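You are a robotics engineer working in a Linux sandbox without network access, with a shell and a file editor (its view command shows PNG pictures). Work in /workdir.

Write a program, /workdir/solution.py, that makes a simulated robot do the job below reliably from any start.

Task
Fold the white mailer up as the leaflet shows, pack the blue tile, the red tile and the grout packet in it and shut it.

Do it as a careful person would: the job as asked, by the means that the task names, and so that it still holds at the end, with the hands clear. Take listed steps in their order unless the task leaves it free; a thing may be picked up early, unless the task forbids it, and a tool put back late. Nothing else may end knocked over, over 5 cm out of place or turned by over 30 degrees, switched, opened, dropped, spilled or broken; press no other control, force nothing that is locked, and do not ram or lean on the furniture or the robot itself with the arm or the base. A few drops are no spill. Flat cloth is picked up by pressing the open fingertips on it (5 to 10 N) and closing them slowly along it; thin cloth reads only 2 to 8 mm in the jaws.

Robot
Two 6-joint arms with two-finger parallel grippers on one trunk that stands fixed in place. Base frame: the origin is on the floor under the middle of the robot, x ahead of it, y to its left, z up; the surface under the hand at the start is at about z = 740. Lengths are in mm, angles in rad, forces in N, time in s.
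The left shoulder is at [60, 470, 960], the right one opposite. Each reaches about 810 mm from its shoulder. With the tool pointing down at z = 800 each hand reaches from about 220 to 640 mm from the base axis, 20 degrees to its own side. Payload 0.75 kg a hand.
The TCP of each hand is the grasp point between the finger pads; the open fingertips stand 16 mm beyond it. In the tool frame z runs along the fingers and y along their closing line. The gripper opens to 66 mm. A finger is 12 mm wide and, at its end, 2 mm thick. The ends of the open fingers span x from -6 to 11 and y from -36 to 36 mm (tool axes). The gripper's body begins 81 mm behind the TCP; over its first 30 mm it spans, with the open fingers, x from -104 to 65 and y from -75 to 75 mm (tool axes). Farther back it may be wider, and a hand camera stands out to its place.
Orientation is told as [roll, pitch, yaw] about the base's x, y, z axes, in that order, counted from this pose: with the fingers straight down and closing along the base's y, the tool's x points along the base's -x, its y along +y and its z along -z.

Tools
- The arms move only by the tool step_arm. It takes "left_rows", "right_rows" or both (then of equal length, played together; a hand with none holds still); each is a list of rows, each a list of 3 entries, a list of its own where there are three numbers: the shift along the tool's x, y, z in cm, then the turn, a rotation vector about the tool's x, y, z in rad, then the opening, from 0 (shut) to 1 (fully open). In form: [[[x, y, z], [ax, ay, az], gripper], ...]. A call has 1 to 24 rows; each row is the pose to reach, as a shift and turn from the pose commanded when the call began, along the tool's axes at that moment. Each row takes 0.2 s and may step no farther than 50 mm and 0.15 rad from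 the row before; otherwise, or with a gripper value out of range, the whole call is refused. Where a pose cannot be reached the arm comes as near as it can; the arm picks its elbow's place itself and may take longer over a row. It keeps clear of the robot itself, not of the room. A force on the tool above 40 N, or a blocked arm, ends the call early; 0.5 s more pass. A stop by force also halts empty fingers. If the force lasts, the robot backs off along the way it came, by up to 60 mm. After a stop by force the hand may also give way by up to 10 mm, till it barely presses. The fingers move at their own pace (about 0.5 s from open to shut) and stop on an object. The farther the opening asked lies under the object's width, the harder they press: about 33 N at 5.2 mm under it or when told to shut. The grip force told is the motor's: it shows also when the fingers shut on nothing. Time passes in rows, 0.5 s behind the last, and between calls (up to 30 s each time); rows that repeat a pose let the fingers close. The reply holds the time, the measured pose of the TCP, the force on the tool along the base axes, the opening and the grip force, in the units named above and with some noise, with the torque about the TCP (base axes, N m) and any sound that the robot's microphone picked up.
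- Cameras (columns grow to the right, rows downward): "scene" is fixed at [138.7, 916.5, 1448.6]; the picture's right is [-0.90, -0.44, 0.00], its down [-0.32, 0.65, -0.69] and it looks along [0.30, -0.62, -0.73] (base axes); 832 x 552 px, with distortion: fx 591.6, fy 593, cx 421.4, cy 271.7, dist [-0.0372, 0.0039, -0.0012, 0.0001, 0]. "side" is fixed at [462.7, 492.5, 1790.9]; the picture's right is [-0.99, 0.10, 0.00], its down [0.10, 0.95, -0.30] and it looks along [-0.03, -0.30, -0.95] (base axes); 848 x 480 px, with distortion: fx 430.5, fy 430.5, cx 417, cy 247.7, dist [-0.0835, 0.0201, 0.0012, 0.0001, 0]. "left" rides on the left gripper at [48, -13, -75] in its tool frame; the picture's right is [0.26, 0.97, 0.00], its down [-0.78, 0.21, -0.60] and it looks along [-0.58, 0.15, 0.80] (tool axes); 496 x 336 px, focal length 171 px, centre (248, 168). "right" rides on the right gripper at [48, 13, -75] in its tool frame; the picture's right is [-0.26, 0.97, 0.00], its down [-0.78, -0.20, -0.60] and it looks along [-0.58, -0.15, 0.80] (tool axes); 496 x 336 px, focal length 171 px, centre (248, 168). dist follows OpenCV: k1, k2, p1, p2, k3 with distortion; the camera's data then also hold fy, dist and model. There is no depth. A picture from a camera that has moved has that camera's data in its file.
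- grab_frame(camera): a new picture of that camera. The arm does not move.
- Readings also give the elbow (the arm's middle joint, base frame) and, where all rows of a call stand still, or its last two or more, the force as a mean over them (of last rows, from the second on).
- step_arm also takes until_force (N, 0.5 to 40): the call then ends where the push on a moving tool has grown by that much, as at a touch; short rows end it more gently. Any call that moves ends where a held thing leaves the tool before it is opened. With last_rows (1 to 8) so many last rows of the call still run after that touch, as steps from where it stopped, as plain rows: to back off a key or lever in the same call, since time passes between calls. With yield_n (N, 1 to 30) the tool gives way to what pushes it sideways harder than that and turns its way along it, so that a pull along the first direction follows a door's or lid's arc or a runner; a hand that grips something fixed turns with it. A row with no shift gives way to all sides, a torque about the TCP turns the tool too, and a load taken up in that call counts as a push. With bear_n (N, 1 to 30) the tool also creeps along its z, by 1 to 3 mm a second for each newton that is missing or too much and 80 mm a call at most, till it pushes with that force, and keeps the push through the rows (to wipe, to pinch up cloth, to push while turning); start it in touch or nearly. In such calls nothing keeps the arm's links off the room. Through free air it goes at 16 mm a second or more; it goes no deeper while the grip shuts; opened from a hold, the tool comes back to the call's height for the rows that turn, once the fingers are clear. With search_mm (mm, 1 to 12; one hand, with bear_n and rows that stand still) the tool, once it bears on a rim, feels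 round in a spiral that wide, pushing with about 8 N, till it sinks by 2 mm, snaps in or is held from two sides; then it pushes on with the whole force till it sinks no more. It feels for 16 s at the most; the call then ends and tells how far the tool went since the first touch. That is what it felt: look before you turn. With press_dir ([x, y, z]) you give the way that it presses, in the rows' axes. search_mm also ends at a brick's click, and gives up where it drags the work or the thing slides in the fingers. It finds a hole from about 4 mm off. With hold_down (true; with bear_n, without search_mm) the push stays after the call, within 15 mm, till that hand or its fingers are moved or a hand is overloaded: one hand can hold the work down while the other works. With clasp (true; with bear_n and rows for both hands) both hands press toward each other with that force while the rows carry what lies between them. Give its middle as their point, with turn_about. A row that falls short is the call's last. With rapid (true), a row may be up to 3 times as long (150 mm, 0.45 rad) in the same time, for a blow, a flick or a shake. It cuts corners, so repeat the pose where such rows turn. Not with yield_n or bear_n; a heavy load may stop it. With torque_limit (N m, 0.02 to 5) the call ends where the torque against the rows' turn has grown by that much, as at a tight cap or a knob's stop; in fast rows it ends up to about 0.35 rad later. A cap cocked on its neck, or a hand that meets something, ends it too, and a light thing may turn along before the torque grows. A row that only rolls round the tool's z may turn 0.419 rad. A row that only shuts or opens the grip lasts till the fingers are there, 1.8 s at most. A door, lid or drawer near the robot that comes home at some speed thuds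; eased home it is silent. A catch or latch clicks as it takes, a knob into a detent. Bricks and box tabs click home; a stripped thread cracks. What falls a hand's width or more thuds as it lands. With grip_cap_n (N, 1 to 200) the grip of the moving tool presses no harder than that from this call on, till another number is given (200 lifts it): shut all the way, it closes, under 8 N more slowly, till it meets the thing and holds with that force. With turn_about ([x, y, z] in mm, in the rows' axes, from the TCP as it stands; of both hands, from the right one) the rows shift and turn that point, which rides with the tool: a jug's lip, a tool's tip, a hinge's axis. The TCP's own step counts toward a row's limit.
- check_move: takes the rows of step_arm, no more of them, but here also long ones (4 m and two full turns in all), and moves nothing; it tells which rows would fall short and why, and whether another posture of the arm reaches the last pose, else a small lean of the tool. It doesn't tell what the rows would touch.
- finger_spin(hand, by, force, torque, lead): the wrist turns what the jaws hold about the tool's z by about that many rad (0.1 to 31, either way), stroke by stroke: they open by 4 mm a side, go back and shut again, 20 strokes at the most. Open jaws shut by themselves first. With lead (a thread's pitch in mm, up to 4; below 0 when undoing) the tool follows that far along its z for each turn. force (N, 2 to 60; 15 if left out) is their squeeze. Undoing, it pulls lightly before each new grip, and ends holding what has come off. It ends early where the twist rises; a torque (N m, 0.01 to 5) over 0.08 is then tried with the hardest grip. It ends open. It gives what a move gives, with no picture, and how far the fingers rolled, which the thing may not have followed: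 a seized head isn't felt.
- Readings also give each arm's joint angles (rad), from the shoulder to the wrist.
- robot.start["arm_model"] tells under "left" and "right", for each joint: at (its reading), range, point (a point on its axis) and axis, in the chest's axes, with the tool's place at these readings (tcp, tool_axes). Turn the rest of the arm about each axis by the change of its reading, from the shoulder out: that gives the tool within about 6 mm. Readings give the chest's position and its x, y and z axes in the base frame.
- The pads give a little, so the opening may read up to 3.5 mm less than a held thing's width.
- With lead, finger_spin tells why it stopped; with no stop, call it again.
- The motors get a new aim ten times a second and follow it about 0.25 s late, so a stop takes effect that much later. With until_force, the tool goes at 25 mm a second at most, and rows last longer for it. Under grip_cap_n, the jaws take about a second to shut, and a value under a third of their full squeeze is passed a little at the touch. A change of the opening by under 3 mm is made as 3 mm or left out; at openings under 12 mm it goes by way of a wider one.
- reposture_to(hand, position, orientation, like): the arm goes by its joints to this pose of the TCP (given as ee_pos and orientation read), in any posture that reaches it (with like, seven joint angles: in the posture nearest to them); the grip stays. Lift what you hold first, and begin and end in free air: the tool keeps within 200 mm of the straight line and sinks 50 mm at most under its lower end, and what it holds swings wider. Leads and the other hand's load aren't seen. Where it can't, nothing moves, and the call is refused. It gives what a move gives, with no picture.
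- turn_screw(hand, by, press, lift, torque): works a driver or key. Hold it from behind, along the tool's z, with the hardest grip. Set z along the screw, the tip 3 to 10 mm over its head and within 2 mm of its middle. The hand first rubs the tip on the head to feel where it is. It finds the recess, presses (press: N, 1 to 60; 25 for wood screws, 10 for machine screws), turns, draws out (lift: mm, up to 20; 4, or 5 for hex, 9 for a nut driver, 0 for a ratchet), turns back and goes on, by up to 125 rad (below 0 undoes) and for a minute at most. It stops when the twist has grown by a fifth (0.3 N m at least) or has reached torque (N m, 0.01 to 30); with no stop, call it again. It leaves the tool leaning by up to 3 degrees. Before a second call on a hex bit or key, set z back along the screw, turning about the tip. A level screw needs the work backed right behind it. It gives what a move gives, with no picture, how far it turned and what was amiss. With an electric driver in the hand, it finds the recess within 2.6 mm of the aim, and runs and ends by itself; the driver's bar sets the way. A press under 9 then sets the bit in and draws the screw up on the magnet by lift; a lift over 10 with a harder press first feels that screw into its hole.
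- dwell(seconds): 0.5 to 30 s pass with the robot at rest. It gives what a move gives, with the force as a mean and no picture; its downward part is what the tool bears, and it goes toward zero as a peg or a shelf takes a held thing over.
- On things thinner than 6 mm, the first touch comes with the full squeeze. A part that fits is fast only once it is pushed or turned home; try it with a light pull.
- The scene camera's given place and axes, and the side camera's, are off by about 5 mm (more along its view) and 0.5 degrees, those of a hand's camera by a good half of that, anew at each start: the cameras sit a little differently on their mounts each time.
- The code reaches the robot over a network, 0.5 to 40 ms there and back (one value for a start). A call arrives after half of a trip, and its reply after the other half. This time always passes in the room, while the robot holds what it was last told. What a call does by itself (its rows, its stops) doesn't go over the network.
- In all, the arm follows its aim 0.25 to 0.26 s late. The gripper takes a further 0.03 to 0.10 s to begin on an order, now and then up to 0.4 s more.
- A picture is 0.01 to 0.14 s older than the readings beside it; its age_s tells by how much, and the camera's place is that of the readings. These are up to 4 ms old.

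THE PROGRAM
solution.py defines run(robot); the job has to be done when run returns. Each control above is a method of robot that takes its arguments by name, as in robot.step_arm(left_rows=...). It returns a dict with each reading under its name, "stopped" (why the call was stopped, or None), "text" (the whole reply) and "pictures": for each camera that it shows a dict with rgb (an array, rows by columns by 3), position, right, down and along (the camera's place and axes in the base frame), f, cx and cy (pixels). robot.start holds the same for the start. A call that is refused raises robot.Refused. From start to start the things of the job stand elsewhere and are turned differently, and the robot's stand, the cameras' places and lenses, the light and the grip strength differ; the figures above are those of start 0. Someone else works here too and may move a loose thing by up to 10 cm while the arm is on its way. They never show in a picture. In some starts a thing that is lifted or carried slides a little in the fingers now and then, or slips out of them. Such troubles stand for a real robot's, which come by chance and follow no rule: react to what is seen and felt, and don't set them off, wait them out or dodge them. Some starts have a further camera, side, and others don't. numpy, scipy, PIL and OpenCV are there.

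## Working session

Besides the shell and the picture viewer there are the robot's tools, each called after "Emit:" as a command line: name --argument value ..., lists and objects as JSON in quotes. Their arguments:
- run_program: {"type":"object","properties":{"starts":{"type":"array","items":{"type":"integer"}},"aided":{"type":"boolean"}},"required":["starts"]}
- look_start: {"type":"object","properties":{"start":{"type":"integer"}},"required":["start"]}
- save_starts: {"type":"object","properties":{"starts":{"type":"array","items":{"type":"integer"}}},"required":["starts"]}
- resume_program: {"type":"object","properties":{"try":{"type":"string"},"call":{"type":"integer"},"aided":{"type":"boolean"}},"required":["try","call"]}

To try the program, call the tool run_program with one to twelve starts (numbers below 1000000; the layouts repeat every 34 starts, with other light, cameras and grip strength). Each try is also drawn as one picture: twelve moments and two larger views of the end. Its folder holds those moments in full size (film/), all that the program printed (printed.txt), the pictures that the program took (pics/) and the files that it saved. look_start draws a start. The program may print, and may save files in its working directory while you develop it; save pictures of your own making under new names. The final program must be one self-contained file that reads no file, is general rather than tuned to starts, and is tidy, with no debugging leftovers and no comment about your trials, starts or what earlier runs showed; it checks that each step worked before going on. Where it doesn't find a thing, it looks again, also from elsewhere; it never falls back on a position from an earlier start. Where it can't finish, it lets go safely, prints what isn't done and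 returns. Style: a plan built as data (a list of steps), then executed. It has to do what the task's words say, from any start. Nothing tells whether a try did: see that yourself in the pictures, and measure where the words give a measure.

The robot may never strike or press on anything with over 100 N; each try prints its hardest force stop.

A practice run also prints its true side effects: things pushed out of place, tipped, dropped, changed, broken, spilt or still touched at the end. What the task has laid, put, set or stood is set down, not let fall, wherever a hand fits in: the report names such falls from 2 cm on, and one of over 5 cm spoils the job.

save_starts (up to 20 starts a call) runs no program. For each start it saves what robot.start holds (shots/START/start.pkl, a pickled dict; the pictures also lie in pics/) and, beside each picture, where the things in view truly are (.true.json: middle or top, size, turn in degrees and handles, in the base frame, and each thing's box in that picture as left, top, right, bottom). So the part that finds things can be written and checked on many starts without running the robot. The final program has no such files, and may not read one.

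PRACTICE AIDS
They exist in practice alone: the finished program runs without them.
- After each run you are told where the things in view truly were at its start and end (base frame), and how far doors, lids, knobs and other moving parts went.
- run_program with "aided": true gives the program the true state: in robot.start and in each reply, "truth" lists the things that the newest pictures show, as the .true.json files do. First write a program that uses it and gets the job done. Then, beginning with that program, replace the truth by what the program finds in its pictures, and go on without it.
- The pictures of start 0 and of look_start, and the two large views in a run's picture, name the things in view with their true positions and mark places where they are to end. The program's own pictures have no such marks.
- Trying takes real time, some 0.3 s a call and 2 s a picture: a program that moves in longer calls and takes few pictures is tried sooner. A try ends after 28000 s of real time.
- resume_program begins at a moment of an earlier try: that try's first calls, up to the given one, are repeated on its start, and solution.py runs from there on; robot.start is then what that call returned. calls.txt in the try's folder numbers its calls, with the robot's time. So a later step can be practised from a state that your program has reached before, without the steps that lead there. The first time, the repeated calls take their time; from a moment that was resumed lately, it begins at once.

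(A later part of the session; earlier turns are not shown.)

```bash
cd /workdir/dev; sed -n 1,350p plan.py
```

```text
from core import *
from itertools import product

U, V, W = np.eye(3)
EAR_LENGTH, INNER_HINGE, INNER_EDGE = 57.2, 168.7, 235.0
FINGER_END = 2.3


SHUT_FINGERS = np.concatenate([np.linspace(*finger_cuts(0, side)[0:3:2], 20).reshape(-1, 3) for side in (1, -1)])


def drawn_back(tool, distance):
    return tool @ pose(None, [0, 0, -distance])


def compass(bearing):
    return np.array([np.cos(bearing * DEG), np.sin(bearing * DEG), 0])


def slant(angle, towards):
    """The direction that leans from straight down towards another by so many degrees."""
    return np.sin(angle * DEG) * np.asarray(towards) - np.cos(angle * DEG) * W


def steps(first, last, size):
    return np.linspace(first, last, int(np.ceil(abs(last - first) / size)) + 1)


def between(keys, size):
    """Key rows of numbers with further rows between them, no number changing by more than size."""
    keys = np.array(keys, float)
    return np.concatenate([keys[:1]] + [np.linspace(a, b, int(np.abs(b - a).max() / size) + 2)[1:]
                                        for a, b in zip(keys, keys[1:])])


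def curled(side, outer, top):
    """The angles of one side's three creases, from its outer wall's and the two upper ones' together."""
    return {side + " outer": outer, side + " rim": top / 2, side + " inner": top / 2}


def side_panels(side):
    return [name for name in NAMES if side in name and "wing" not in name] + ["floor"]


def pad(opening, side=1):
    """The inner edge of one fingertip."""
    return TIP + [0, side * opening / 2, 0]


SIZES = {"blue tile": (100, 50, 16), "red tile": (100, 50, 16), "grout packet": (70, 45, 18), "board": (140, 260, 9)}
GRIP_FORCE = {"blue tile": 28, "red tile": 28, "grout packet": 12}


def block(name, count=2):
    """A lattice of points through a thing, in its own frame, whose origin is the middle of its underside."""
    return (np.mgrid[:count, :count, :2].reshape(3, -1).T / [count - 1, count - 1, 1] - [0.5, 0.5, 0]) * SIZES[name]


def grasp(spin, lean, roll):
    """The tool's pose in a thing's frame, when it holds the thing across its width."""
    cant = turn(roll * DEG * U)
    height = 4 + 5 * abs(np.sin(lean * DEG)) + 25 * abs(np.sin(roll * DEG))
    return hand_pose(np.eye(4), height * W, cant @ slant(lean, U), cant @ (spin * V))


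def raised(frame, height):
    return pose(None, height * W) @ frame


def leans(*angles):
    return [s * angle for angle in angles for s in (1, -1) if angle or s > 0]


class Job:
    def __init__(self, rig):
        self.rig, self.belief = rig, rig.belief
        self.things = {}

    def at(self, position, pointing, closing, point=TIP):
        return hand_pose(self.belief.base(), position, pointing, np.asarray(closing, float), point)

    def local(self, name, **angles):
        """A panel's frame in the mailer's, with some creases at other angles."""
        return unfold(np.eye(4), {**self.belief.angles(), **angles})[name]

    def against(self, name, angles, spot, pointing, closing, clear=0.0):
        """The pose in which the shut fingers, their tips at a spot of a panel, touch its outer face."""
        frame = self.belief.base() @ self.local(name, **angles)
        tool = self.at(place(self.local(name, **angles), [*spot, 0]), pointing, closing)
        skin = place(inverse(frame) @ tool, SHUT_FINGERS)
        depth = skin[panel_at(skin[:, :2]) == NAMES.index(name), 2].max()
        return pose(None, -frame[:3, 2] * (depth + CARD / 2 + clear)) @ tool

    def obstacles(self, angles=None, without=()):
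        card = card_cloud(unfold(self.belief.base(), {**self.belief.angles(), **(angles or {})}), without)
        return np.concatenate([card] + [place(frame, block(name, 5)) for name, frame in self.things.items()
                                        if name not in without])

    def roomiest(self, hand, options, path, opening, without=(), shared=None, enough=20.0):
        """The option whose path (poses, each with the creases' angles then) keeps farthest from all else."""
        other, clouds, best = self.rig.cloud(OTHER[hand]), None, (0.0, None)
        for option in options:
            poses, angles = zip(*path(option))
            clouds = clouds or [np.r_[self.obstacles(a, without), other[:0 if shared and k >= shared else None]]
                                for k, a in enumerate(angles)]
            rows = next(self.rig.postures(hand, list(poses)), None)
            if rows is None:
                self.weighed(hand, option, None, opening, poses)
            else:
                room = min(self.rig.gap(hand, q, opening, cloud) for q, cloud in zip(rows, clouds))
                self.weighed(hand, option, rows, opening, clouds)
                best = max(best, (room, option), key=lambda pair: pair[0])
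                if room >= enough:
                    break
        self.chosen(best)
        if best[1] is None:
            raise Failure(f"the {hand} hand has no room to work")
        return best[1]

    def weighed(self, *a):
        pass

    def approach(self, hand, options, path, opening, without=(), shared=None):
        """Picks the roomiest option, takes the hand to the start of its path and looks from there."""
        option = self.roomiest(hand, options, path, opening, without, shared)
        poses = [tool for tool, _ in path(option)]
        self.go(hand, poses[0], opening, 2, poses[1:])
        self.look(hand)
        return option

    def chosen(self, best):
        pass

    def go(self, hand, target, opening=None, rest=0, then=()):
        self.rig.travel(hand, target, opening, self.obstacles(), rest, then)

    def back_off(self, hand, distance, lift=0, opening=None):
        self.rig.move(hand, pose(None, [0, 0, lift]) @ self.rig.aimed(hand) @ pose(None, [0, 0, -distance]), opening, 15)

    def look(self, *cameras):
        pass

    def hold_blank(self):
        """Pins the blank's right end to the table with the right hand."""
        def tool(height):
            return self.at([205, 0, height], slant(52, -U), -V, [7.8, 0, 16])

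        self.go("right", tool(40), OPEN, 2, [tool(0)])
        self.rig.move("right", tool(1), speed=8)
        self.rig.move("right", tool(1), push=[0, 0, -8])
        self.rig.move("right", tool(1), push=[0, 0, -18])

    def lying(self, *more):
        return [name for name, frame in self.belief.panels().items() if frame[2, 2] > 0.9] + list(more)

    def tip_flap(self, name, radius, spots, most):
        """Stands one fingertip on a flat flap's crease, nips its edge with the other and tips it up."""
        rig, hinge = self.rig, PANELS[name][1][0]
        s, span, level = np.sign(hinge), min(radius, 61), -1.3
        last = most if radius > span else 0.6 * most

        def tool(way, angle, height=0.0, roll=0.0):
            v, spin = way
            lift = turn(-s * angle * DEG * V)
            return self.at([hinge, v, height] + lift @ [s * radius, 0, 0], slant(angle + level + roll, s * U),
                           spin * s * U, pad(span, spin))

        def feel(roll, finger):
            rig.move("left", tool(way, 0, -1.5 + max(roll, 0), roll), push=-4 * W, rest=1)
            return place(rig.tool("left"), pad(OPEN, finger * way[1]))[2]

        way = self.approach("left", product(spots, (1, -1)), lambda way: [
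            (tool(way, *key), {}) for key in ((0, 45), (0, 0), (most, 0))], OPEN, self.lying())
        rig.move("left", [tool(way, 0, 10, -2), tool(way, 0, 0, -2)], speed=6)
        table, card = feel(-2, 1), feel(2, -1)
        level = -np.clip(card - table - 0.1, 0.3, 2.7) / OPEN / DEG
        self.note(f"felt {table:.2f} {card:.2f}")
        rig.move("left", tool(way, 0, -1.2), push=-4 * W)
        rig.move("left", tool(way, 0, -1.2), span - 3, push=-4 * W)
        self.note("nipped %.2f %.2f" % tuple(place(rig.tool("left"), pad(rig.arms["left"].width, finger * way[1]))[2] for finger in (1, -1)))
        with suppress(Slip):
            rig.move("left", [tool(way, a, -1.2) for a in np.r_[steps(0, most, 5), steps(most, last, 5)[1:]]],
                     span - 9, push=-4 * W, grip_cap_n=8, carrying=True)
        self.note("tipped", cam="left")
        rig.move("left", pose(None, 45 * W) @ rig.aimed("left"), OPEN, 15, grip_cap_n=200)
        self.belief.expect(name, 0.55 * (most - 8))
        self.look("left")
        if self.belief.angles()[name] < 4:
            raise Failure(f"the {name} did not come up")

    def swing_flap(self, name, length, spots, most, stay=False, tilt=12):
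        """Puts one finger behind a flap's raised edge and swings it over; unless it is to stay, lets it spring back."""
        rig, gap, first = self.rig, 40, self.belief.angles()[name]
        hinge, axis = (np.r_[v, 0] for v in PANELS[name][1:3])
        out, rest = unit(hinge), 0.55 * (most - 8)

        def tool(way, angle, clear=0.0, height=0.0):
            spot, spin, lean = way
            lie = turn(max(angle, 84 - tilt) * DEG * axis) @ out
            bite = np.interp(angle, [60, 90], [min(length * np.sin(first * DEG) - 1.7, 12), 12])
            tip = place(self.local(name, **{name: angle}), hinge + length * out + spot * abs(axis) - CARD / 2 * W) \
                + (clear - np.interp(angle, [25, 70], [3, 0])) * out + height * W - bite * lie
            return self.at(tip, turn(lean * DEG * np.interp(angle, [30, 60], [0, 1]) * abs(out)) @ slant(tilt, -out),
                           spin * out, pad(gap, spin))

        way = self.approach("left", product(spots, (1, -1), (0, 20)), lambda way: [(tool(way, first, 9, 40), {})] + [
            (tool(way, angle), {name: angle}) for angle in steps(first, most, 30)], gap, self.lying(name))
        first = self.belief.angles()[name]
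        rig.move("left", [tool(way, first, 9)] + [tool(way, angle) for angle in steps(first, 48, 6)], speed=8)
        rig.move("left", [tool(way, angle) for angle in steps(48, most, 8)])
        self.note("most")
        self.belief.expect(name, most if stay else rest)
        if stay:
            tip = place(inverse(self.belief.base()) @ rig.aimed("left"), pad(gap, way[1]))
            for opening in (14, 0):
                rig.move("left", self.at(tip, slant(6, out), way[1] * out, pad(opening, way[1])), opening, 8, rest=1)
            self.note("gripped", cam="left")
        else:
            rig.move("left", [tool(way, angle) for angle in steps(most, rest - 6, 8)]
                     + [tool(way, rest - 6, 8), tool(way, rest - 6, 8, 35)], speed=15)
        self.look("left")
        if self.belief.angles()[name] < rest / 2:
            raise Failure(f"the {name} did not come up")

    def fold_ear(self, side, end):
        ear, spots = f"{side} {end} ear", ENDS[end] * np.array([88, 78, 100])
        self.tip_flap(ear, EAR_LENGTH, spots, 40)
        self.swing_flap(ear, EAR_LENGTH, spots, 146)

    def on_ears(self, way, raised=0.0, height=0.0, inward=0.0):
        """The pose and opening in which a hand's fingers lie across the right ears' top edges."""
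        tilt, skew = way
        upright = {"front": 90, "back": 90}
        front, back = (place(self.local(f"right {end} ear", **upright), [117, e * 125.9, 0]) for end, e in ENDS.items())
        depths, s = np.array([14 + skew, 14]), np.sign(tilt)
        touches = np.c_[7.8 + 0.2 * depths, [0, 0], 16 - depths]
        span = np.sqrt(dot(back - front, back - front) - dot(*[touches[1] - touches[0]] * 2))
        opening = span - (1.2 + 0.27 * depths).sum()
        touches[:, 1] = (opening / 2 + 1.2 + 0.27 * depths) * [s, -s]
        inside = hand_pose(np.eye(4), touches[0], touches[1] - touches[0], W, np.zeros(3))
        lift = turn(raised * DEG * U)
        return self.at(front + [-inward, 0, height], lift @ (back - front), lift @ slant(tilt, -U), np.zeros(3)) @ inverse(inside), min(opening, OPEN)

    def hold_front(self):
        rig = self.rig
        up = {"front": 90, "back": 90}
        self.hold = way = self.roomiest("right", product((62, 55), (10, 18, 3)), lambda way: [
            (self.on_ears(way, 22, 30)[0], {}), (self.on_ears(way, 22)[0], up), (self.on_ears(way)[0], up)], 62, ["right front ear", "right back ear"])
        self.back_off("right", 10, 15)
        self.go("right", *self.on_ears(way, 22, 30), 2, [self.on_ears(way)[0]])
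        self.look("right")
        rig.move("right", [self.on_ears(way, 22)], speed=6)
        self.note("touch", "right")
        rig.move("right", [self.on_ears(way, 22)], push=[0, 0, -8])
        self.note("pressed", "right", "right")
        rig.grip("left", 24)
        self.back_off("left", 40)
        self.look("left")

    def raise_wall(self, end, most):
        rig, e, ear = self.rig, ENDS[end], f"left {end} ear"
        first, free = self.belief.angles()[end], self.belief.angles()[ear]
        rest = 0.55 * (most - 8)

        def tool(way, wall, flap, out=0):
            bias, spin = way
            frame = self.local(ear, **{end: wall, ear: flap})
            pointing = frame[:3, :3] @ compass(-e * ((first + most) / 2 + bias))
            return self.at(place(frame, [-127, e * 108, 0]), pointing, spin * frame[:3, 2], TIP + [0, 0, out])

        keys = [(first, free), (most, free), (rest, free)] if most < 85 else [(first, free), (first + 25, 95), (most, 95)]
        way = self.approach("left", product((0, -7, 7, -14, 14, -22), (1, -1)), lambda way: [(tool(way, first, free, 40), {})] + [
            (tool(way, *key), {end: key[0], ear: key[1]}) for key in between(keys, 15)], 24, [ear])
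        keys[0] = self.belief.angles()[end], self.belief.angles()[ear]
        rig.move("left", tool(way, *keys[0]), speed=10)
        rig.grip("left", 0)
        rig.move("left", [tool(way, *key) for key in between(keys, 5)])
        self.note("most", cam="right")
        self.belief.expect(end, keys[-1][0])
        if most < 85:
            rig.grip("left", 24)
            self.back_off("left", 40)
            self.look("left", "right")

    def hold_back(self):
        rig = self.rig
        rig.move("right", [self.on_ears(self.hold, a) for a in steps(22, 0, 3)], push=[0, 0, -8])
        rig.move("right", [self.on_ears(self.hold)], push=[0, 0, -16])
        self.note("both", "right", "right")
        rig.move("right", [self.on_ears(self.hold, inward=12)], speed=4, push=[0, 0, -16])
        self.note("in", "right", "right")
        rig.grip("left", 20)
        self.back_off("left", 40)
        self.look("left", "scene")

    def lay_lid_back(self):
        rig, first, most = self.rig, self.belief.angles()["lid"], -85

        def tool(way, angle, clear=0):
            u, closing, tilt = way
            return self.at(place(self.local("lid", lid=angle), [u, 225, 2 + clear]),
                           slant(np.interp(angle, [-60, 0], [15, tilt]), V), compass(closing))

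        way = self.approach("left", product((-30,), (180, 0, 90, 270), (42, 55)), lambda way: [(tool(way, first, 15), {})] + [
            (tool(way, a), {"lid": a}) for a in steps(first, most, 30)], 0, ["lid"])
        rig.move("left", [tool(way, a) for a in np.r_[steps(first, most, 6), steps(most, 0.4 * most, 5)]])
        self.belief.expect("lid", 0.53 * most)
        self.back_off("left", 40)
        self.look("left", "scene")

    def side_angles(self, side):
        angles = self.belief.angles()
        return angles[side + " outer"], angles[side + " rim"] + angles[side + " inner"]

    def expect_side(self, side, outer, top):
        for name, angle in (("outer", outer), ("rim", top / 2), ("inner", top / 2)):
            self.belief.expect(f"{side} {name}", angle)

    def on_side(self, side, way, outer, top, opening=0.0, tilt=None):
        """The pose and opening with the lower fingertip on the outer face of a side's inner wall."""
        (spin, u, v, yaw, _), s = way, SIDES[side]
        tilt = 90 - outer - top if tilt is None else tilt
        lie = turn(-s * (90 - tilt) * DEG * V)
        beneath = CARD / 2 + FINGER_END * max(np.sin((outer + top + tilt - 180) * DEG), 0)
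        tip = place(self.local(side + " inner", **curled(side, outer, top)), [s * u, v, -beneath])
        return self.at(tip, lie @ (compass(yaw) * [-s, 1, 1]), spin * lie[:, 2], pad(max(opening, CARD), -spin)), opening

    def under_side(self, side, way, u, w, opening):
        """The pose with the lower fingertip at a place beside or under a side's edge."""
        tool = self.on_side(side, way, 0, 90 - way[-1])[0]
        return pose(None, place(self.belief.base(), [SIDES[side] * u, way[2], w]) - place(tool, pad(opening, -way[0]))) @ tool

    def reach_side(self, side, options, keys, opening):
        return self.approach(side, options, lambda way: [
            (self.under_side(side, way, *spot, opening), {}) for spot in ((255, 25), (240, 3))] + [
            (self.on_side(side, way, *key)[0], curled(side, *key[:2])) for key in keys(way)], opening, side_panels(side))

    def grip_side(self, side, way, outer, opening):
        """With a finger under a side's edge, lifts it a little and grips its inner wall by the faces."""
        rig, top = self.rig, 90 - way[-1] - outer
        rig.move(side, [self.under_side(side, way, 215, 10, opening), self.on_side(side, way, outer, top, opening)], speed=8)
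        self.note("under", side, side)
        rig.move(side, [self.on_side(side, way, outer, top, narrower) for narrower in steps(opening, 14, 10)]
                 + [(self.on_side(side, way, outer, top)[0], 14)])
        rig.grip(side, 0)
        self.note("grip", side, side)
        self.expect_side(side, outer, top)

    def crease_left_side(self):
        rig = self.rig
```

```bash
cd /workdir/dev; sed -n 350,700p plan.py
```

```text
        rig = self.rig
        self.tip_flap("left inner", INNER_EDGE - INNER_HINGE, (0, -10), 30)
        keys = [(12, 28), (28, 12), (108, 24), (53, 8)]
        way = self.reach_side("left", product((1, -1), (205,), (0,), (0, 15), (50,)), lambda _: between(keys, 25), 40)
        rig.move("left", self.under_side("left", way, 245, 3.3, 40), speed=8, rest=1)
        rig.settle("left")
        rig.move("left", self.under_side("left", way, 230, 3.3, 40), speed=5)
        self.grip_side("left", way, keys[0][0], 40)
        rig.move("left", [self.on_side("left", way, *key) for key in between(keys, 6)])
        rig.grip("left", 24)
        self.back_off("left", 45)
        self.expect_side("left", *keys[-1])
        self.look("left", "scene")

    def astride(self, side, way, outer, top, tilt, spare=0.0, clear=0.0):
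        """The pose and opening with one fingertip on a side's inner wall and the other behind its outer wall."""
        (spin, v, lean), s = way, SIDES[side]
        frame = self.local(side + " inner", **curled(side, outer, top))
        lie = max(outer + top, 114 - tilt) * DEG
        tip = place(frame, [s * INNER_EDGE, v, -CARD / 2 - clear]) - 22 * np.array([s * np.cos(lie), 0, np.sin(lie)])
        thick = FINGER_END * (outer + top < 180 - tilt)
        opening = np.clip(spare + (HALF_LENGTH + np.interp(top, [150, 170], [3.5, CARD / 2]) - s * tip[0]) / np.cos(tilt * DEG) - thick, 0, OPEN)
        return self.at(tip, turn(lean * DEG * U) @ slant(tilt, -s * U), spin * U,
                       pad(opening + 2 * thick, -s * spin)), opening

    def squeeze(self, side, way, keys):
        """Rolls a side's inner wall down and squeezes it against the outer one, till its tabs are home."""
        rig = self.rig
        rig.move("left", [self.astride(side, way, *key) for key in between(keys, 8)])
        self.note("rolled", cam="left")
        rig.move("left", [self.astride(side, way, 90, *key)[0] for key in ((166, -6), (169, -2), (174, 3), (180, 6))], 0, rest=2)
        self.note("squeezed", cam="left")
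        if not 3.5 < rig.arms["left"].width < 8:
            raise Failure(f"the {side} side is not rolled in")
        clicks = rig.heard.count("click")
        upright = self.astride(side, way, 90, 180, -2)[0]
        upright[:3, 3] += place(rig.tool("left"), TIP) - place(upright, TIP)
        rig.move("left", upright, 0)
        if clicks < 2:
            rig.move("left", pose(None, -7 * W) @ upright, 0, 3, rest=2, push=-15 * W, grip_cap_n=8)
            clicks += rig.heard.count("click")
            self.note(f"seated {clicks}", cam="left")
            rig.move("left", rig.tool("left"), 0)
        rig.grip("left", 30, grip_cap_n=200)
        self.expect_side(side, 90, 180)

    def roll_left_side(self):
        first = self.side_angles("left")
        keys = [(*first, 50), (70, 24, 46), (88, 50, 45), (90, 90, 27), (90, 135, 6), (90, 163, -6)]
        way = self.approach("left", product((1, -1), (0, -15), (0, 12, 24)), lambda way: [
            (self.astride("left", way, *keys[0], clear=20)[0], {})] + [
            (self.astride("left", way, *key)[0], curled("left", *key[:2])) for key in keys], 0, side_panels("left"))
        self.rig.move("left", [self.astride("left", way, *keys[0])], speed=10)
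        self.squeeze("left", way, keys)

    def leave_ears(self):
        rig = self.rig
        for push in (8, 4, 0):
            rig.move("right", rig.aimed("right"), push=-push * W)
        rig.move("right", pose(None, 8 * W) @ rig.aimed("right"), speed=2)
        self.back_off("right", 10, 20)
        self.back_off("right", 60, 25)
        self.look("right", "left", "scene")

    def swing_keys(self, way):
        tilt = way[-1]
        return [(10, 20, OPEN, tilt), (50, 8, OPEN, tilt), (74, 12, OPEN, tilt), (88, 42, OPEN, tilt),
                (90, 66, 40, tilt), (90, 148 - tilt, 0, tilt)]

    def take_right_side(self):
        """Tips the box by its left wall, for the right hand to get a finger under the right side."""
        rig = self.rig
        self.hold = way = self.reach_side("right", product((1,), (194,), (-33,), (16,), (50, 56, 62)),
                                          self.swing_keys, OPEN)
        rig.grip("left", 0)
        level, base = rig.aimed("left"), self.belief.base()
        rig.move("left", nudge([0, 0, 0, *(-10 * DEG * base[:3, 1])], place(base, [-HALF_LENGTH, 0, 0])) @ level, speed=3)
        self.note("tilted", "left", "right")
        rig.move("right", [self.under_side("right", way, *spot, OPEN) for spot in ((248, 6), (224, 6))], speed=10)
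        rig.move("left", level, speed=3)
        self.grip_side("right", way, 8, OPEN)
        rig.grip("left", 30)
        self.back_off("left", 70)
        self.look("left", "right")

    def raise_right_side(self):
        """Drags the right ears in with the left hand while the right one swings the outer wall up past them."""
        rig = self.rig
        way = self.approach("left", product((-55, -48), (10, 18, 3)), lambda way: [
            (self.on_ears(way, 0, *key)[0], {}) for key in ((30, 0), (0, 0), (0, 16))], 62, side_panels("right"))
        rig.move("left", [self.on_ears(way)], speed=8)
        rig.move("left", [self.on_ears(way)], push=-10 * W)
        rig.move("left", [self.on_ears(way, inward=16)], speed=4, push=-10 * W)
        self.note("ears", "left", "left")
        keys = [(8, 82 - self.hold[-1], 0, self.hold[-1])] + self.swing_keys(self.hold)[:2] + [(72, 8, OPEN, self.hold[-1]), (42, 4, OPEN, self.hold[-1])]
        for a, b in zip(keys, keys[1:]):
            rig.move("right", [self.on_side("right", self.hold, *key) for key in between([a, b], 8)])
            self.note(str(b), "right", "left")
        self.expect_side("right", *keys[-1][:2])
        rig.move("left", [self.on_ears(way, 0, 35, 16)], speed=12)
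        self.look("left", "right")

    def swing_right_side(self):
        """Pins the floor with the left hand while the right one swings the right side up and over."""
        rig = self.rig

        def tool(way, w):
            spin, v = way
            return self.at([-48, v, w], -W, spin * V)

        way = self.approach("left", product((-1, 1), (-12, -22)), lambda way: [
            (tool(way, w), curled("right", 90, top)) for w, top in ((90, 0), (2, 60), (2, 90))], 0, ["floor"])
        rig.move("left", tool(way, 2), speed=20)
        rig.move("left", tool(way, 2), push=-7 * W)
        self.note("pinned", "left", "left")
        keys = self.swing_keys(self.hold)[1:]
        rig.move("right", [self.on_side("right", self.hold, *key) for key in between(keys, 8)])
        self.note("over", "right", "left")
        self.expect_side("right", *keys[-1][:2])
        self.back_off("left", 85)
        self.look("left", "right")

    def roll_right_side(self):
        rig = self.rig
        outer, top = self.side_angles("right")
        keys = [(outer, top + 10, -36, 20), (outer, top + 12, 14, 20), (90, 118, 14, 0), (90, 135, 6, 0), (90, 163, -6, 0)]
        way = self.approach("left", product((-1, 1), (18, 10, 26), (12, 6, 0)), lambda way: [
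            (self.astride("right", way, *keys[0], 28)[0], {})] + [
            (self.astride("right", way, *key)[0], {}) for key in keys], OPEN, side_panels("right"), 2)
        rig.move("left", [self.astride("right", way, *keys[0])], speed=8)
        self.note("taken", "left", "left")
        self.back_off("right", 0, 8)
        self.back_off("right", 190)
        rig.move("left", [self.astride("right", way, *key) for key in between(keys[:2], 7)])
        self.note("astride", "left", "left")
        keys = keys[1:]
        self.squeeze("right", way, keys)
        self.back_off("left", 80)
        self.look("left", "scene")

    def find(self, name, *cameras):
        pass

    def reaches(self, hand, tool, opening, points):
        rows = next(self.rig.postures(hand, [raised(tool, 45), tool]), None)
        return rows is not None and all(self.rig.gap(hand, q, opening, points) > 2 for q in rows)

    def grips(self, hand, name, frames, ways):
        """Those ways of gripping a thing in which a hand has room for it in all of some places."""
        points = self.obstacles(without=[name, "board", "floor"])
        return [way for way in ways if all(self.reaches(hand, frame @ grasp(*way), SIZES[name][1], points) for frame in frames)]

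    def carry(self, hand, name, ways, goal, drop):
        """Picks a thing up and sets it down in another place, coming straight down by so much."""
        rig, width, first = self.rig, SIZES[name][1], self.things[name]
        self.park(OTHER[hand])
        way = self.roomiest(hand, ways, lambda way: [(raised(goal, h) @ grasp(*way), {}) for h in (drop, 0)], width + 4,
                            ["floor", *SIZES], enough=5)
        self.go(hand, raised(first, 45) @ grasp(*way), OPEN, 2, [first @ grasp(*way)])
        self.find(name, hand)
        if np.abs(place(first, block(name)) - place(self.things[name], block(name))).max() > 15:
            return
        tool = self.things[name] @ grasp(*way)
        rig.move(hand, [raised(tool, 25), tool], speed=10, rest=1)
        rig.grip(hand, 0, grip_cap_n=GRIP_FORCE[name])
        self.note("gripped", hand)
        rig.move(hand, raised(tool, 45), speed=12, rest=2, carrying=True)
        tool = goal @ grasp(*way)
        self.things.pop(name)
        self.go(hand, raised(tool, drop), 0, 2, [tool])
        rig.settle(hand)
        self.note("above", hand, hand)
        rig.move(hand, raised(tool, 6), speed=14, carrying=True)
        rig.move(hand, raised(tool, -1.5), speed=4, rest=1)
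        rig.grip(hand, width + 6)
        rig.move(hand, raised(tool, drop), speed=20, grip_cap_n=200)
        self.things[name] = goal
        self.find(name, hand)

    def park(self, hand):
        target = pose(DOWN, [330, -SIDES[hand] * 400 + 120, 900])
        if np.linalg.norm(self.rig.aimed(hand) - target) > 20:
            self.go(hand, target, OPEN)

    def draw_nearer(self, name):
        """Drags a thing that no hand can grip towards the middle, by a fingertip on its top."""
        rig, top = self.rig, place(self.things[name], SIZES[name][2] * W)
        shift, points = 45 * unit([350, 0, top[2]] - top), self.obstacles(without=[name, "board"])
        for tilt, hand, bearing, spin in product((0, 20, 40, 55), SIDES, (0, 90, -90), (90, -90, 0, 180)):
            bearing += np.arctan2(*(top - rig.arms[hand].shoulder)[1::-1]) / DEG
            tool = hand_pose(np.eye(4), top, slant(tilt, compass(bearing)), compass(bearing + spin))
            if self.reaches(hand, tool, 0, points) and self.reaches(hand, pose(None, shift) @ tool, 0, points):
                self.park(OTHER[hand])
                self.go(hand, raised(tool, 45), 0, 0, [tool])
                rig.move(hand, tool, speed=10)
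                rig.move(hand, [tool, pose(None, shift) @ tool], speed=6, push=-8 * W)
                self.note("drawn", hand, hand)
                rig.move(hand, raised(rig.tool(hand), 45))
                self.things[name] = pose(None, shift) @ self.things[name]
                return self.find(name, hand)
        raise Failure(f"the {name} is out of reach")

    def relay(self, name, onward):
        """Brings a thing to a free place from which the left hand can take it in one of some ways."""
        points = self.obstacles(without=[name])[:, :2]
        spots = [pose(about_z(yaw * DEG), [x, y, TABLE]) for y in (0, -40, 40, -80, -120, -160) for x in (340, 310, 380, 280)
                 for yaw in (90, 120) if np.linalg.norm(points - [x, y], axis=1).min() > 75]
        ways = [(spin, lean, roll) for roll in leans(0, 8) for lean in leans(0, 12, 24, 36, 48) for spin in (1, -1)]
        for hand in SIDES:
            picks = self.grips(hand, name, [self.things[name]], ways)[:4]
            for spot in spots:
                if (puts := self.grips(hand, name, [spot], picks)) and self.grips("left", name, [spot], onward):
                    return self.carry(hand, name, puts, spot, 45)
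        self.draw_nearer(name)

    def pack(self, name, u, w):
        for other in SIZES:
            self.find(other)
        berth = self.belief.base() @ pose(about_z(90 * DEG), [u, 3, w])
        onward = list(product((1, -1), leans(0, 10, 20), (0,)))
        onward = [way for way in onward if self.reaches("left", berth @ grasp(*way), 54, self.obstacles(without=["floor", *SIZES]))]
        for _ in range(7):
            if np.abs(self.things[name][:3, 3] - berth[:3, 3]).max() < 20:
                return self.look("left")
            for half_turn in (0, np.pi):
                self.things[name] = self.things[name] @ pose(about_z(half_turn))
                if ways := self.grips("left", name, [self.things[name]], onward):
                    self.carry("left", name, ways, berth, 90 - w)
                    break
            else:
                self.relay(name, onward)
        raise Failure(f"the {name} is not in the mailer")

    def on_left_wing(self, way, wing, lid, out=0.0):
        bias, spin = way
        frame = self.local("left wing", **{"left wing": wing, "lid": lid})
        return self.at(place(frame, [-130, 210, 0]), frame[:3, :3] @ compass(-np.interp(wing, [5, 80], [20, bias])),
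                       spin * frame[:3, 2], TIP + [0, 0, out])

    def on_right_wing(self, way, wing, lid, clear=0.0):
        bearing, closing = way
        return self.against("right wing", {"right wing": wing, "lid": lid}, [130, 210],
                            slant(np.interp(wing, [30, 90], [58, 52]), compass(180 - bearing)), closing * V, clear)

    def fold_left_wing(self):
        rig = self.rig
        keys = [(0, self.belief.angles()["lid"]), (40, -5), (93, -5)]
        self.left_way = way = self.approach("left", product((68, 62, 74), (1, -1)), lambda way: [
            (self.on_left_wing(way, *keys[0], 45), {})] + [
            (self.on_left_wing(way, *key), {"left wing": key[0], "lid": key[1]}) for key in between(keys + [(93, 35)], 25)], 30, ["left wing"])
        keys[0] = self.belief.angles()["left wing"], self.belief.angles()["lid"]
        rig.move("left", self.on_left_wing(way, *keys[0]), speed=10)
        rig.grip("left", 0, grip_cap_n=8)
        rig.move("left", [self.on_left_wing(way, *key) for key in between(keys, 5)])
        self.note("folded", cam="scene")
        self.belief.expect("left wing", keys[-1][0])
        self.belief.expect("lid", keys[-1][1])

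    def fold_right_wing(self):
        lid = self.belief.angles()["lid"]
        self.right_way = way = self.approach("right", product((-8, 0, 10), (1, -1)), lambda way: [
            (self.on_right_wing(way, 0, lid, 22), {})] + [
            (self.on_right_wing(way, *key), {"right wing": key[0], "lid": key[1]})
            for key in ((0, lid), (45, lid), (93, lid), (93, 45))], 0, ["right wing"])
        self.rig.move("right", [self.on_right_wing(way, wing, lid) for wing in steps(0, 94, 6)], speed=10)
        self.note("folded", "right")
        self.belief.expect("right wing", 94)
        self.look("left", "right")

    def lower_wings(self):
        rig, lids = self.rig, steps(-5, 36, 3)
        rig.play({"left": rig.line("left", [(self.on_left_wing(self.left_way, 93, lid), 0) for lid in lids]),
                  "right": rig.line("right", [(self.on_right_wing(self.right_way, 94, lid), 0) for lid in lids])})
        rig.move("right", [self.on_right_wing(self.right_way, 94, lids[-1], clear) for clear in (4, 8, 30)])
        self.belief.expect("lid", lids[-1])
        self.look("right", "scene")

    def fold_tuck(self):
        rig = self.rig
        keys = [(0, self.belief.angles()["lid"]), (20, 42), (90, 42)]

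        def tool(way, tuck, lid, out=0.0):
            bias, spin = way
            frame = self.local("tuck", tuck=tuck, lid=lid)
            return self.at(place(frame, [69, 248.2 + 35, 0]), frame[:3, :3] @ compass(180 + bias), spin * frame[:3, 2], TIP + [0, 0, out])

        way = self.approach("right", product((0, -12), (1, -1)), lambda way: [(tool(way, *keys[0], 40), {})] + [
            (tool(way, *key), {"tuck": key[0], "lid": key[1]}) for key in between(keys, 25)], 28, ["tuck", "right wing"], 2)
        keys[0] = self.belief.angles()["tuck"], self.belief.angles()["lid"]
        rig.move("right", tool(way, *keys[0]), speed=10)
        rig.grip("right", 0, grip_cap_n=15)
        rig.grip("left", 24, grip_cap_n=200)
        self.back_off("left", 85)
        rig.move("right", [tool(way, *key) for key in between(keys, 6)])
        self.note("folded", "right")
        self.belief.expect("tuck", keys[-1][0])
        self.belief.expect("lid", keys[-1][1])
        self.look("left", "right")

    def tuck_in(self):
        """Pinches the lid and the tuck towards each other, and lowers the tuck behind the front wall."""
        rig = self.rig

        def tool(way, tuck, lid, spare=0.0):
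            spin, lean = way
            back, front = (place(self.local(name, tuck=tuck, lid=lid), [0, 248.2 + v, -CARD / 2])
                           for name, v in (("lid", -37), ("tuck", 40)))
            return (self.at((back + front) / 2, turn(lean * DEG * unit(back - front)) @ np.cross(back - front, U), spin * (back - front)),
                    min(np.linalg.norm(back - front) + spare, OPEN))

        keys = [(self.belief.angles()["tuck"], self.belief.angles()["lid"]), (118, 45), (118, 60), (108, 68)]
        way = self.approach("left", product((1, -1), (0, -15)), lambda way: [(raised(tool(way, *keys[0])[0], 50), {})] + [
            (tool(way, *key)[0], {"tuck": key[0], "lid": key[1]}) for key in keys[:-1]], OPEN, ["tuck", "lid"], 2)
        keys[0] = self.belief.angles()["tuck"] + 3, self.belief.angles()["lid"]
        rig.move("left", [tool(way, *keys[0], 12)], speed=10, rest=1)
        rig.grip("left", tool(way, *keys[0])[1])
        rig.grip("right", 8, grip_cap_n=200)
        self.back_off("right", 70)
        self.note("taken", cam="right")
        for a, b in zip(keys, keys[1:]):
            rig.move("left", [tool(way, *key) for key in between([a, b], 4)])
            self.note(f"tuck {b}", cam="right")
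        self.belief.expect("tuck", keys[-1][0])
        self.belief.expect("lid", keys[-1][1])
        rig.grip("left", tool(way, *keys[-1], 6)[1])
        self.back_off("left", 60)
        self.look("left", "right")

    def press_lid(self):
        rig, first = self.rig, self.belief.angles()["lid"]

        def tool(closing, lid, clear=0.0):
            return self.against("lid", {"lid": lid}, [0, 129 + 100], -W, compass(closing), clear)

        way = self.approach("left", (90, 270, 180, 0), lambda way: [(tool(way, first, 35), {}), (tool(way, 90), {"lid": 90})], 0, ["lid", "tuck", "front"])
        rig.move("left", [tool(way, lid) for lid in steps(first, 90, 2)], speed=8)
        self.note("down", "left", "right")
        rig.move("left", tool(way, 90), push=-14 * W, rest=2)
        self.note("pressed", "left", "right")
        rig.move("left", tool(way, 90, 50), speed=10)
        self.belief.expect("lid", 90)
        self.belief.expect("tuck", 90)
        self.look("left", "right", "scene")
        rig.robot.dwell(seconds=10)
        self.look("right")

    def note(self, tag):
        pass
```

```bash
cd /workdir/dev; cat common.py harness.py dry.py exp.py; cat ../solution.py; cat ../last; cat sheet.py
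```

```text
from harness import *
import harness
def lean(tilt,az): return np.array([np.sin(tilt*DEG)*np.cos(az*DEG),np.sin(tilt*DEG)*np.sin(az*DEG),-np.cos(tilt*DEG)])
def tool_at(p,tilt,az,spin):
    R=turn(np.array([np.sin(az*DEG),-np.cos(az*DEG),0])*tilt*DEG)@about_z(spin*DEG)@DOWN; return pose(R,p-R@TIP)
def calibrate(H):
    rig=Rig(H); b=rig.belief
    for h in rig.arms: rig.anchor(h)
    m=H.th['white mailer']; b.reset(0,m['centre'][0],.5); b.reset(1,m['centre'][1],.5); b.reset(5,m['yaw']*DEG,.3*DEG); B=b.base()
    for hand,other,park,spots in (('left','right',[300,-250,1000],[((0,0,150),0,0,0),((0,120,90),20,180,80),((80,0,70),35,-90,-60),((-120,30,60),35,90,60),((0,-20,60),35,180,-130),((-150,0,50),45,-90,-90),((0,60,60),10,0,20)]),
                           ('right','left',[350,620,1000],[((200,0,150),30,60,60),((170,0,80),45,70,120),((170,0,80),45,40,0),((200,0,50),40,90,70)])):
        rig.travel(other,pose(DOWN,park)); views=[]
        for p,t,a,s in spots:
            rig.travel(hand,tool_at(place(B,p),t,a,s),rest=2); views.append(rig.view(hand))
        arm=rig.arms[hand]; m0=arm.mount; arm.mount=seat_camera(m0,[v.picture for v in views],arm.width); say('mount',arm.mount[:3,3]-m0[:3,3],turn_of(arm.mount[:3,:3]@m0[:3,:3].T)/DEG)
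        say([int(100*b.fit([v],(24,16,12,8,6,4,3,2.5),True)) for v in views],b.errors(hand)[:3],b.errors(hand)[3:12]/DEG)
    rig.travel('right',pose(DOWN,[300,-250,1000]))
    say([round(b.fit([rig.view(c)],(16,12,8,6,4,3,2.5),True),2) for c in rig.fixed]); rig.move('left',pose(DOWN,[380,420,900]),speed=40); est(rig); mark(rig,'cal')
    return rig

def sync(H,rig,look='left'):
    b=rig.belief; m=H.th['white mailer']; b.reset(0,m['centre'][0],1.5); b.reset(1,m['centre'][1],1.5); b.reset(5,m['yaw']*DEG,.7*DEG)
    for k,v in H.angles(False).items(): b.expect(k,v,.3)
    if look: b.fit([rig.view(look)],(5,3,2.5))
def on_panel(b,name,uv,pointing,sign=1,point=TIP,w=0,**ang):
    a=b.angles(); a.update({k.replace('_',' '):v for k,v in ang.items()})
    return hand_pose(unfold(b.base(),a)[name],[*uv,w],pointing,np.array([0,0,sign*1.]),point)
def along(b,name,uv,d,sign=1,point=TIP,w=0,**ang):
    """tool on a panel, pointing as near to d (box frame) as the panel's plane allows"""
    a=b.angles(); a.update({k.replace('_',' '):v for k,v in ang.items()})
    F=unfold(b.base(),a)[name]; p=(b.base()[:3,:3]@np.array(d,float))@F[:3,:3]; p[2]=0
    return hand_pose(F,[*uv,w],p,np.array([0,0,sign*1.]),point)
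import plan
from plan import *
class Aided(Job):
    def look(self,*cams):
        H=harness.H; rig=self.rig; b=self.belief
        if H.rb.__class__.__name__=='Mock': return
        vs=[]; A={}
        for c in cams: vs.append(snap(rig,c,'look')); A.update(H.angles())
        m=H.th['white mailer']; b.reset(0,m['centre'][0],1.); b.reset(1,m['centre'][1],1.); b.reset(5,m['yaw']*DEG,.5*DEG)
        for k,v in A.items(): b.expect(k,v,.3)
        b.fit(vs,(4,3,2.5)); say('look (%d/%d)'%(b.matched.sum(),b.seen.sum()),truth())
    def find(self,name,*cams):
        H=harness.H; key={'board':'sample board'}.get(name,name)
        if H.rb.__class__.__name__!='Mock':
            for c in cams: snap(self.rig,c,'find')
        elif name in self.things: return
        t=H.th[key]; self.things[name]=pose(about_z(t['yaw']*DEG+np.pi*(name in self.things and np.cos(t['yaw']*DEG-turn_of(self.things[name][:3,:3])[2])<0)),[*t['centre'][:2],t['foot_top_z'][0]]); say('find',name,t['centre'],t['yaw'],t['tilt'])
    def note(self,tag,hand='left',cam=None):
        if cam: snap(self.rig,cam,tag)
        st(self.rig,tag,hand)
    def chosen(self,best): say('chose %.0f'%best[0],best[1])
    def weighed(self,hand,option,rows,opening,clouds):
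        import os
        if os.environ.get('W') and rows is None:
            q=np.array([0,0,1.5,0,1.5,0]); Q=np.array([q:=self.rig.arms[hand].joints_for(t,self.belief.errors(hand),q) for t in clouds]); print(option,'no posture',Q[:,2].min().round(2),Q[:,3],Q[:,4],Q[:,5])
        elif os.environ.get('W'):
            g=np.array([self.rig.gap(hand,q,opening,c) for q,c in zip(rows,clouds)]); k=g.argmin(); P=clouds[k]
            if g.min()>float(os.environ['W']):
                p=P[np.argmin([self.rig.gap(hand,rows[k],opening,p[None]) for p in P])]; T=self.rig.arms[hand].true_pose(rows[k],self.belief.errors(hand))
                print(option,g.round(),place(inverse(self.belief.base()),p).round(),place(inverse(T),p).round())
import pickle,glob,copy,traceback,time
from core import *
import core
np.set_printoptions(precision=1,suppress=True,linewidth=200)
LONG={'front wall':'front','back wall':'back','lid':'lid','tuck flap':'tuck'}
for s in SIDES: LONG.update({f'{s} outer wall':f'{s} outer',f'{s} wall top':f'{s} rim',f'{s} inner wall':f'{s} inner',f'{s} lid wing':f'{s} wing',f'{s} front ear':f'{s} front ear',f'{s} back ear':f'{s} back ear'})
def short(n): return ''.join(w[0] for w in n.split()) if ' ' in n else n[:1].upper()
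def fmt(a,lo=.5): return ' '.join(f'{short(k)}={a[k]:.0f}' for k in CREASES if k in a and abs(a[k])>lo)
class Proxy:
    """counts calls and remembers the truth of practice runs"""
    def __init__(s,robot):
        s.rb=robot; s.start=robot.start; s.Refused=robot.Refused; s.n=0; s.th={}; s.f=open('log.txt','w'); s.log=[]; s.marks={}; s.r=robot.start; s.note(s.r); s.t0=time.time()
    def note(s,r): s.fresh={t['name']:t for t in r.get('truth',[])}; s.th.update(s.fresh)
    def p(s,*a): print(*a,file=s.f,flush=True)
    def __getattr__(s,name):
        if name.startswith('_'): raise AttributeError(name)
        def call(**k):
            r=getattr(s.rb,name)(**k); s.n+=1; s.note(r)
            if name!='grab_frame' and 'left_ee_pos' in r: s.r=r
            for l in r['text'].split('\n'):
                if not l.startswith(('left_','right_','chest','time_s','taken','left joints','right joints','stops so')): s.p('  >',s.n,l)
            return r
        return call
    def angles(s,fresh=True): return {LONG[n[13:]]:t['now'] for n,t in (s.fresh if fresh else s.th).items() if n[13:] in LONG}
H=None
def say(*a): H.p(H.n,*a)
def truth():
    m=H.th.get('white mailer')
    return '' if m is None else '| T %d %d %d %d t%d '%(*m['centre'],m['yaw'],m['tilt'])+fmt(H.angles())
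def st(rig,tag='',hand='left',point=TIP):
    B=rig.belief.base()
    say(tag,'at',place(inverse(B),place(rig.tool(hand),point)),'miss',rig.miss(hand,point)@B[:3,:3],'g',rig.arms[hand].width,'F',(np.array(H.r[hand+'_wrist_force'])@B[:3,:3]).round().astype(int),truth())
def est(rig,tag=''):
    b=rig.belief; say(tag,'E %.0f %.0f %.1f'%(*b.mean[:2],b.mean[5]/DEG),fmt(b.angles()),'(%d/%d)'%(b.matched.sum(),b.seen.sum()),truth())
def keep(rig,v,tag=''):
    H.log.append(dict(n=H.n,tag=tag,cam=v.name,pic=v.picture,q=v.q,hidden=np.packbits(v.hidden),C=rig.belief.camera(v)[0],mean=rig.belief.mean.copy(),th=dict(H.th),fresh=list(H.fresh),tools={h:(rig.tool(h),rig.arms[h].width) for h in rig.arms})); return v
def snap(rig,cam,tag=''): return keep(rig,rig.view(cam),tag)
def mark(rig,name):
    r=rig.robot; rig.robot=None; H.marks[name]=(H.n,H.r['time_s'],pickle.dumps(rig),dict(H.th)); rig.robot=r; say('MARK',name,'t=%.0f real %.0f'%(H.r['time_s'],time.time()-H.t0))
def resumed(robot):
    """the saved state that belongs to the moment this run resumes from"""
    if robot.start['time_s']<.5: return None,None
    best=None
    for f in sorted(glob.glob('/workdir/runs/*/marks.pkl')):
        for name,(n,t,blob,th) in pickle.load(open(f,'rb')).items():
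            if abs(t-robot.start['time_s'])<3:
                try: rig=pickle.loads(blob)
                except Exception: continue
                d=sum(np.linalg.norm(a.forward(a.q)[:3,3]-robot.start[h+'_ee_pos']) for h,a in rig.arms.items())+abs(t-robot.start['time_s'])*3
                if best is None or d<=best[0]: best=(d,name,n,rig,th,f)
    d,name,H.n,rig,th,f=best; H.th={**th,**H.th}; rig.robot=H; say('resumed',f[14:-10],name,round(d,1)); rig.read(robot.start); return rig,name
def session(robot,main):
    global H
    H=Proxy(robot)
    try: main(H,*resumed(robot))
    except Exception as e: H.p('  File "',' < '.join(f'{f.name}:{f.lineno}' for f in traceback.extract_tb(e.__traceback__)[:0:-1]),repr(e))
    finally:
        pickle.dump(H.log,open('log.pkl','wb')); pickle.dump(H.marks,open('marks.pkl','wb'))
def overlay(e,mean=None,sc=1.,C=None):
    p=e['pic']; im=cv2.resize(p['rgb'][:,:,::-1],None,fx=sc,fy=sc,interpolation=cv2.INTER_CUBIC); b=Belief(None)
    i,X,px,n,kind,w=visible_marks(viewof(e),e['C'] if C is None else C,b.panels(e['mean'] if mean is None else mean))
    for q,k in zip(px,kind): cv2.circle(im,tuple(int(a) for a in ((q+.5)*sc-.5)*16),16,[(0,0,255),(0,200,0),(0,255,255)][k],-1,cv2.LINE_AA,4)
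    return im
def viewof(e):
    s=e['pic']['rgb'].shape[:2]; return View(e['cam'],e['pic'],e['q'],np.unpackbits(e['hidden'])[:s[0]*s[1]].reshape(s)>0)
def tile(ims,cols,name='a'):
    ims=ims+[ims[0]*0]*(-len(ims)%cols); cv2.imwrite(f'/workdir/view/{name}.png',np.vstack([np.hstack(ims[i:i+cols]) for i in range(0,len(ims),cols)]))
def load(run,what='log'): return pickle.load(open(glob.glob(f'/workdir/runs/{run:03d}_*')[0]+f'/{what}.pkl','rb'))
"""kinematic stand-in for the robot: catches reach and code errors"""
import sys,os,json; sys.path.insert(0,'/workdir/dev')
from harness import *
class Mock:
    class Refused(Exception): pass
    def __init__(s,n):
        s.start=pickle.load(open(f'/workdir/shots/{n}/start.pkl','rb')); th={}
        for f in glob.glob(f'/workdir/shots/{n}/pics/*.true.json'):
            for t in json.load(open(f))['things']: th[t['name']]=t
        s.start['truth']=list(th.values()); s.r=dict(s.start,text=''); s.C={}; s.A={h:Arm(h,s.start) for h in SIDES}; s.q={h:s.A[h].q for h in SIDES}
    def put(s,h,M,near=None):
        s.q[h]=s.A[h].solve(M,s.q[h] if near is None else near); j=s.q[h].copy(); j[[0,3,5]]*=SIDES[h]; s.r[h+'_joint angles']=np.insert(j,2,0)
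        s.C[h]=M; s.r[h+'_ee_pos']=list(M[:3,3]); s.r[h+'_orientation']=list(Rotation.from_matrix(M[:3,:3]@DOWN).as_euler('xyz'))
    def reposture_to(s,hand,position,orientation,**k): s.put(hand,pose(Rotation.from_euler('xyz',orientation).as_matrix()@DOWN,position)); return dict(s.r)
    def step_arm(s,**k):
        for h in ('left','right'):
            if h+'_rows' in k:
                C=s.C[h]
                for a in k[h+'_rows']: s.put(h,C@pose(turn(a[1]),np.array(a[0])*10))
                s.r[h+'_gripper_width']=max(a[2]*66,5.5); n=len(k[h+'_rows'])
        s.r['time_s']+=.5+.2*n; return dict(s.r)
    def dwell(s,seconds): return dict(s.r)
    def grab_frame(s,camera): p=s.start['pictures'][camera]; return dict(s.r,pictures={camera:dict(p,rgb=p['rgb']*0)})
def watch():
    play=Rig.play
    def checked(self,plans,*a,**k):
        import inspect
        for h,rows in plans.items():
            P=self.cloud(OTHER[h]); fr=[f for f in inspect.stack() if f.filename.endswith(('plan.py','exp.py'))][0]
            g=min(self.gap(h,q,o,P) for q,o in rows); arm=self.arms[h]
            low=min(place(arm.true_pose(q,self.belief.errors(h)),(BODY[:,None,0]+CUBE*BODY[:,None,1]).reshape(-1,3))[:,2].min() for q,o in rows)-TABLE
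            Q=np.array([arm.aim]+[q for q,o in rows]); jump=np.abs(np.diff(Q,axis=0)).max()
            if g<5 or low<3 or jump>.4: print(f'  ! {fr.function}:{fr.lineno} {h} gap {g:.0f} body {low:.0f} jump {jump:.2f}',Q.min(0),Q.max(0))
        return play(self,plans,*a,**k)
    Rig.play=checked
    travel=Rig.travel
    def told(self,hand,target,opening=None,points=np.zeros((0,3)),rest=0,then=()):
        then=list(then)
        try: return travel(self,hand,target,opening,points,rest,then)
        except Failure:
            arm=self.arms[hand]; o=arm.opening if opening is None else opening; Bi=inverse(self.belief.base())
            for tag,q in [('from',arm.aim)]+[('to',arm.joints_for(t,self.belief.errors(hand),np.array([0,0,1.5,0,1.5,0]))) for t in [target]+then[-1:]]:
                P=np.r_[points,self.cloud(OTHER[hand])]; g=[self.gap(hand,q,o,p[None]) for p in P[::2]]; p=P[::2][np.argmin(g)]; T=arm.true_pose(q,self.belief.errors(hand))
                print(tag,q,'tip',place(Bi@T,TIP),'gap %.0f none %.0f'%(min(g),self.gap(hand,q,o,P[:0])),'box',place(Bi,p),'tool',place(inverse(T),p))
            raise
    Rig.travel=told
if __name__=='__main__':
    watch()
    os.makedirs('/tmp/dry',exist_ok=True); os.chdir('/tmp/dry'); import exp
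    m=Mock(int(sys.argv[1]))
    if len(sys.argv)>2:
        n,t,blob,th=load(int(sys.argv[2]),'marks')[sys.argv[3]]; rig=pickle.loads(blob); print('call',n)
        for h,a in rig.arms.items(): m.put(h,a.forward(a.q),a.q); m.C[h]=a.command
        m.r['time_s']=t; m.r['truth']=list(th.values()); m.start=dict(m.r)
    exp.run(m); L=open('log.txt').read(); print(L[L.find('File "')-2:] if 'File "' in L else 'dry ok t=%.0f'%m.r['time_s'])
from common import *
def run(robot): session(robot,main)
def main(H,rig,at):
    if rig is None: rig=calibrate(H); at='cal'
    J=rig.__dict__.setdefault('job',Aided(rig)); b=rig.belief
    P=[('cal',),('hold',J.hold_blank),('lfe',J.fold_ear,'left','front'),('lbe',J.fold_ear,'left','back'),('rbe',J.fold_ear,'right','back'),('rfe',J.fold_ear,'right','front'),
       ('f1',J.raise_wall,'front',55),('b1',J.raise_wall,'back',70),('lside',J.crease_left_side),('front',J.swing_flap,'front',HEIGHT,(-35,-55),94,True),('hfront',J.hold_front),('back',J.raise_wall,'back',91),('hback',J.hold_back),('lid',J.lay_lid_back),('lroll',J.roll_left_side),('free',J.leave_ears),
       ('rtake',J.take_right_side),('rraise',J.raise_right_side),('rswing',J.swing_right_side),('rroll',J.roll_right_side),
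       ('blue',J.pack,'blue tile',-31,CARD),('red',J.pack,'red tile',31,CARD),('packet',J.pack,'grout packet',0,CARD+16),('lwing',J.fold_left_wing),('rwing',J.fold_right_wing),('lower',J.lower_wings),('tuck',J.fold_tuck),('in',J.tuck_in),('shut',J.press_lid)]
    J.__dict__.setdefault('things',{})
    for n,f,*a in P[[p[0] for p in P].index(at)+1:]: f(*a); mark(rig,n)
import sys, traceback
sys.path.insert(0, '/workdir/dev')
def run(robot):
    import exp
    exp.run(robot)
#!/bin/bash
d=$(ls -d /workdir/runs/* | tail -1); date +%H:%M; cat $d/log.txt | cut -c1-220 | tail -${N:-60}; python3 /workdir/dev/sheet.py - "$@"
import sys,glob,pickle,cv2,numpy as np
# sheet.py [run] [cols] [scale] [idx list]
run=sys.argv[1] if len(sys.argv)>1 and sys.argv[1]!='-' else sorted(glob.glob('/workdir/runs/*'))[-1]
if run.isdigit(): run=glob.glob(f'/workdir/runs/{int(run):03d}_*')[0]
cols=int(sys.argv[2]) if len(sys.argv)>2 else 4; sc=float(sys.argv[3]) if len(sys.argv)>3 else .8
L=pickle.load(open(run+'/log.pkl','rb'))
if len(sys.argv)>4: L=[L[i] for i in eval(sys.argv[4]) if i<len(L)]
ims=[]
for e in L:
    im=cv2.resize(e['pic']['rgb'][:,:,::-1],(int(496*sc),int(336*sc)),interpolation=cv2.INTER_AREA if sc<1 else cv2.INTER_CUBIC)
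    cv2.putText(im,f"{e['n']} {e['tag']}",(4,16),0,.55,(0,255,255),2); ims.append(im)
ims+=[ims[0]*0]*(-len(ims)%cols)
cv2.imwrite('/workdir/view/sheet.png',np.vstack([np.hstack(ims[i:i+cols]) for i in range(0,len(ims),cols)]))
```

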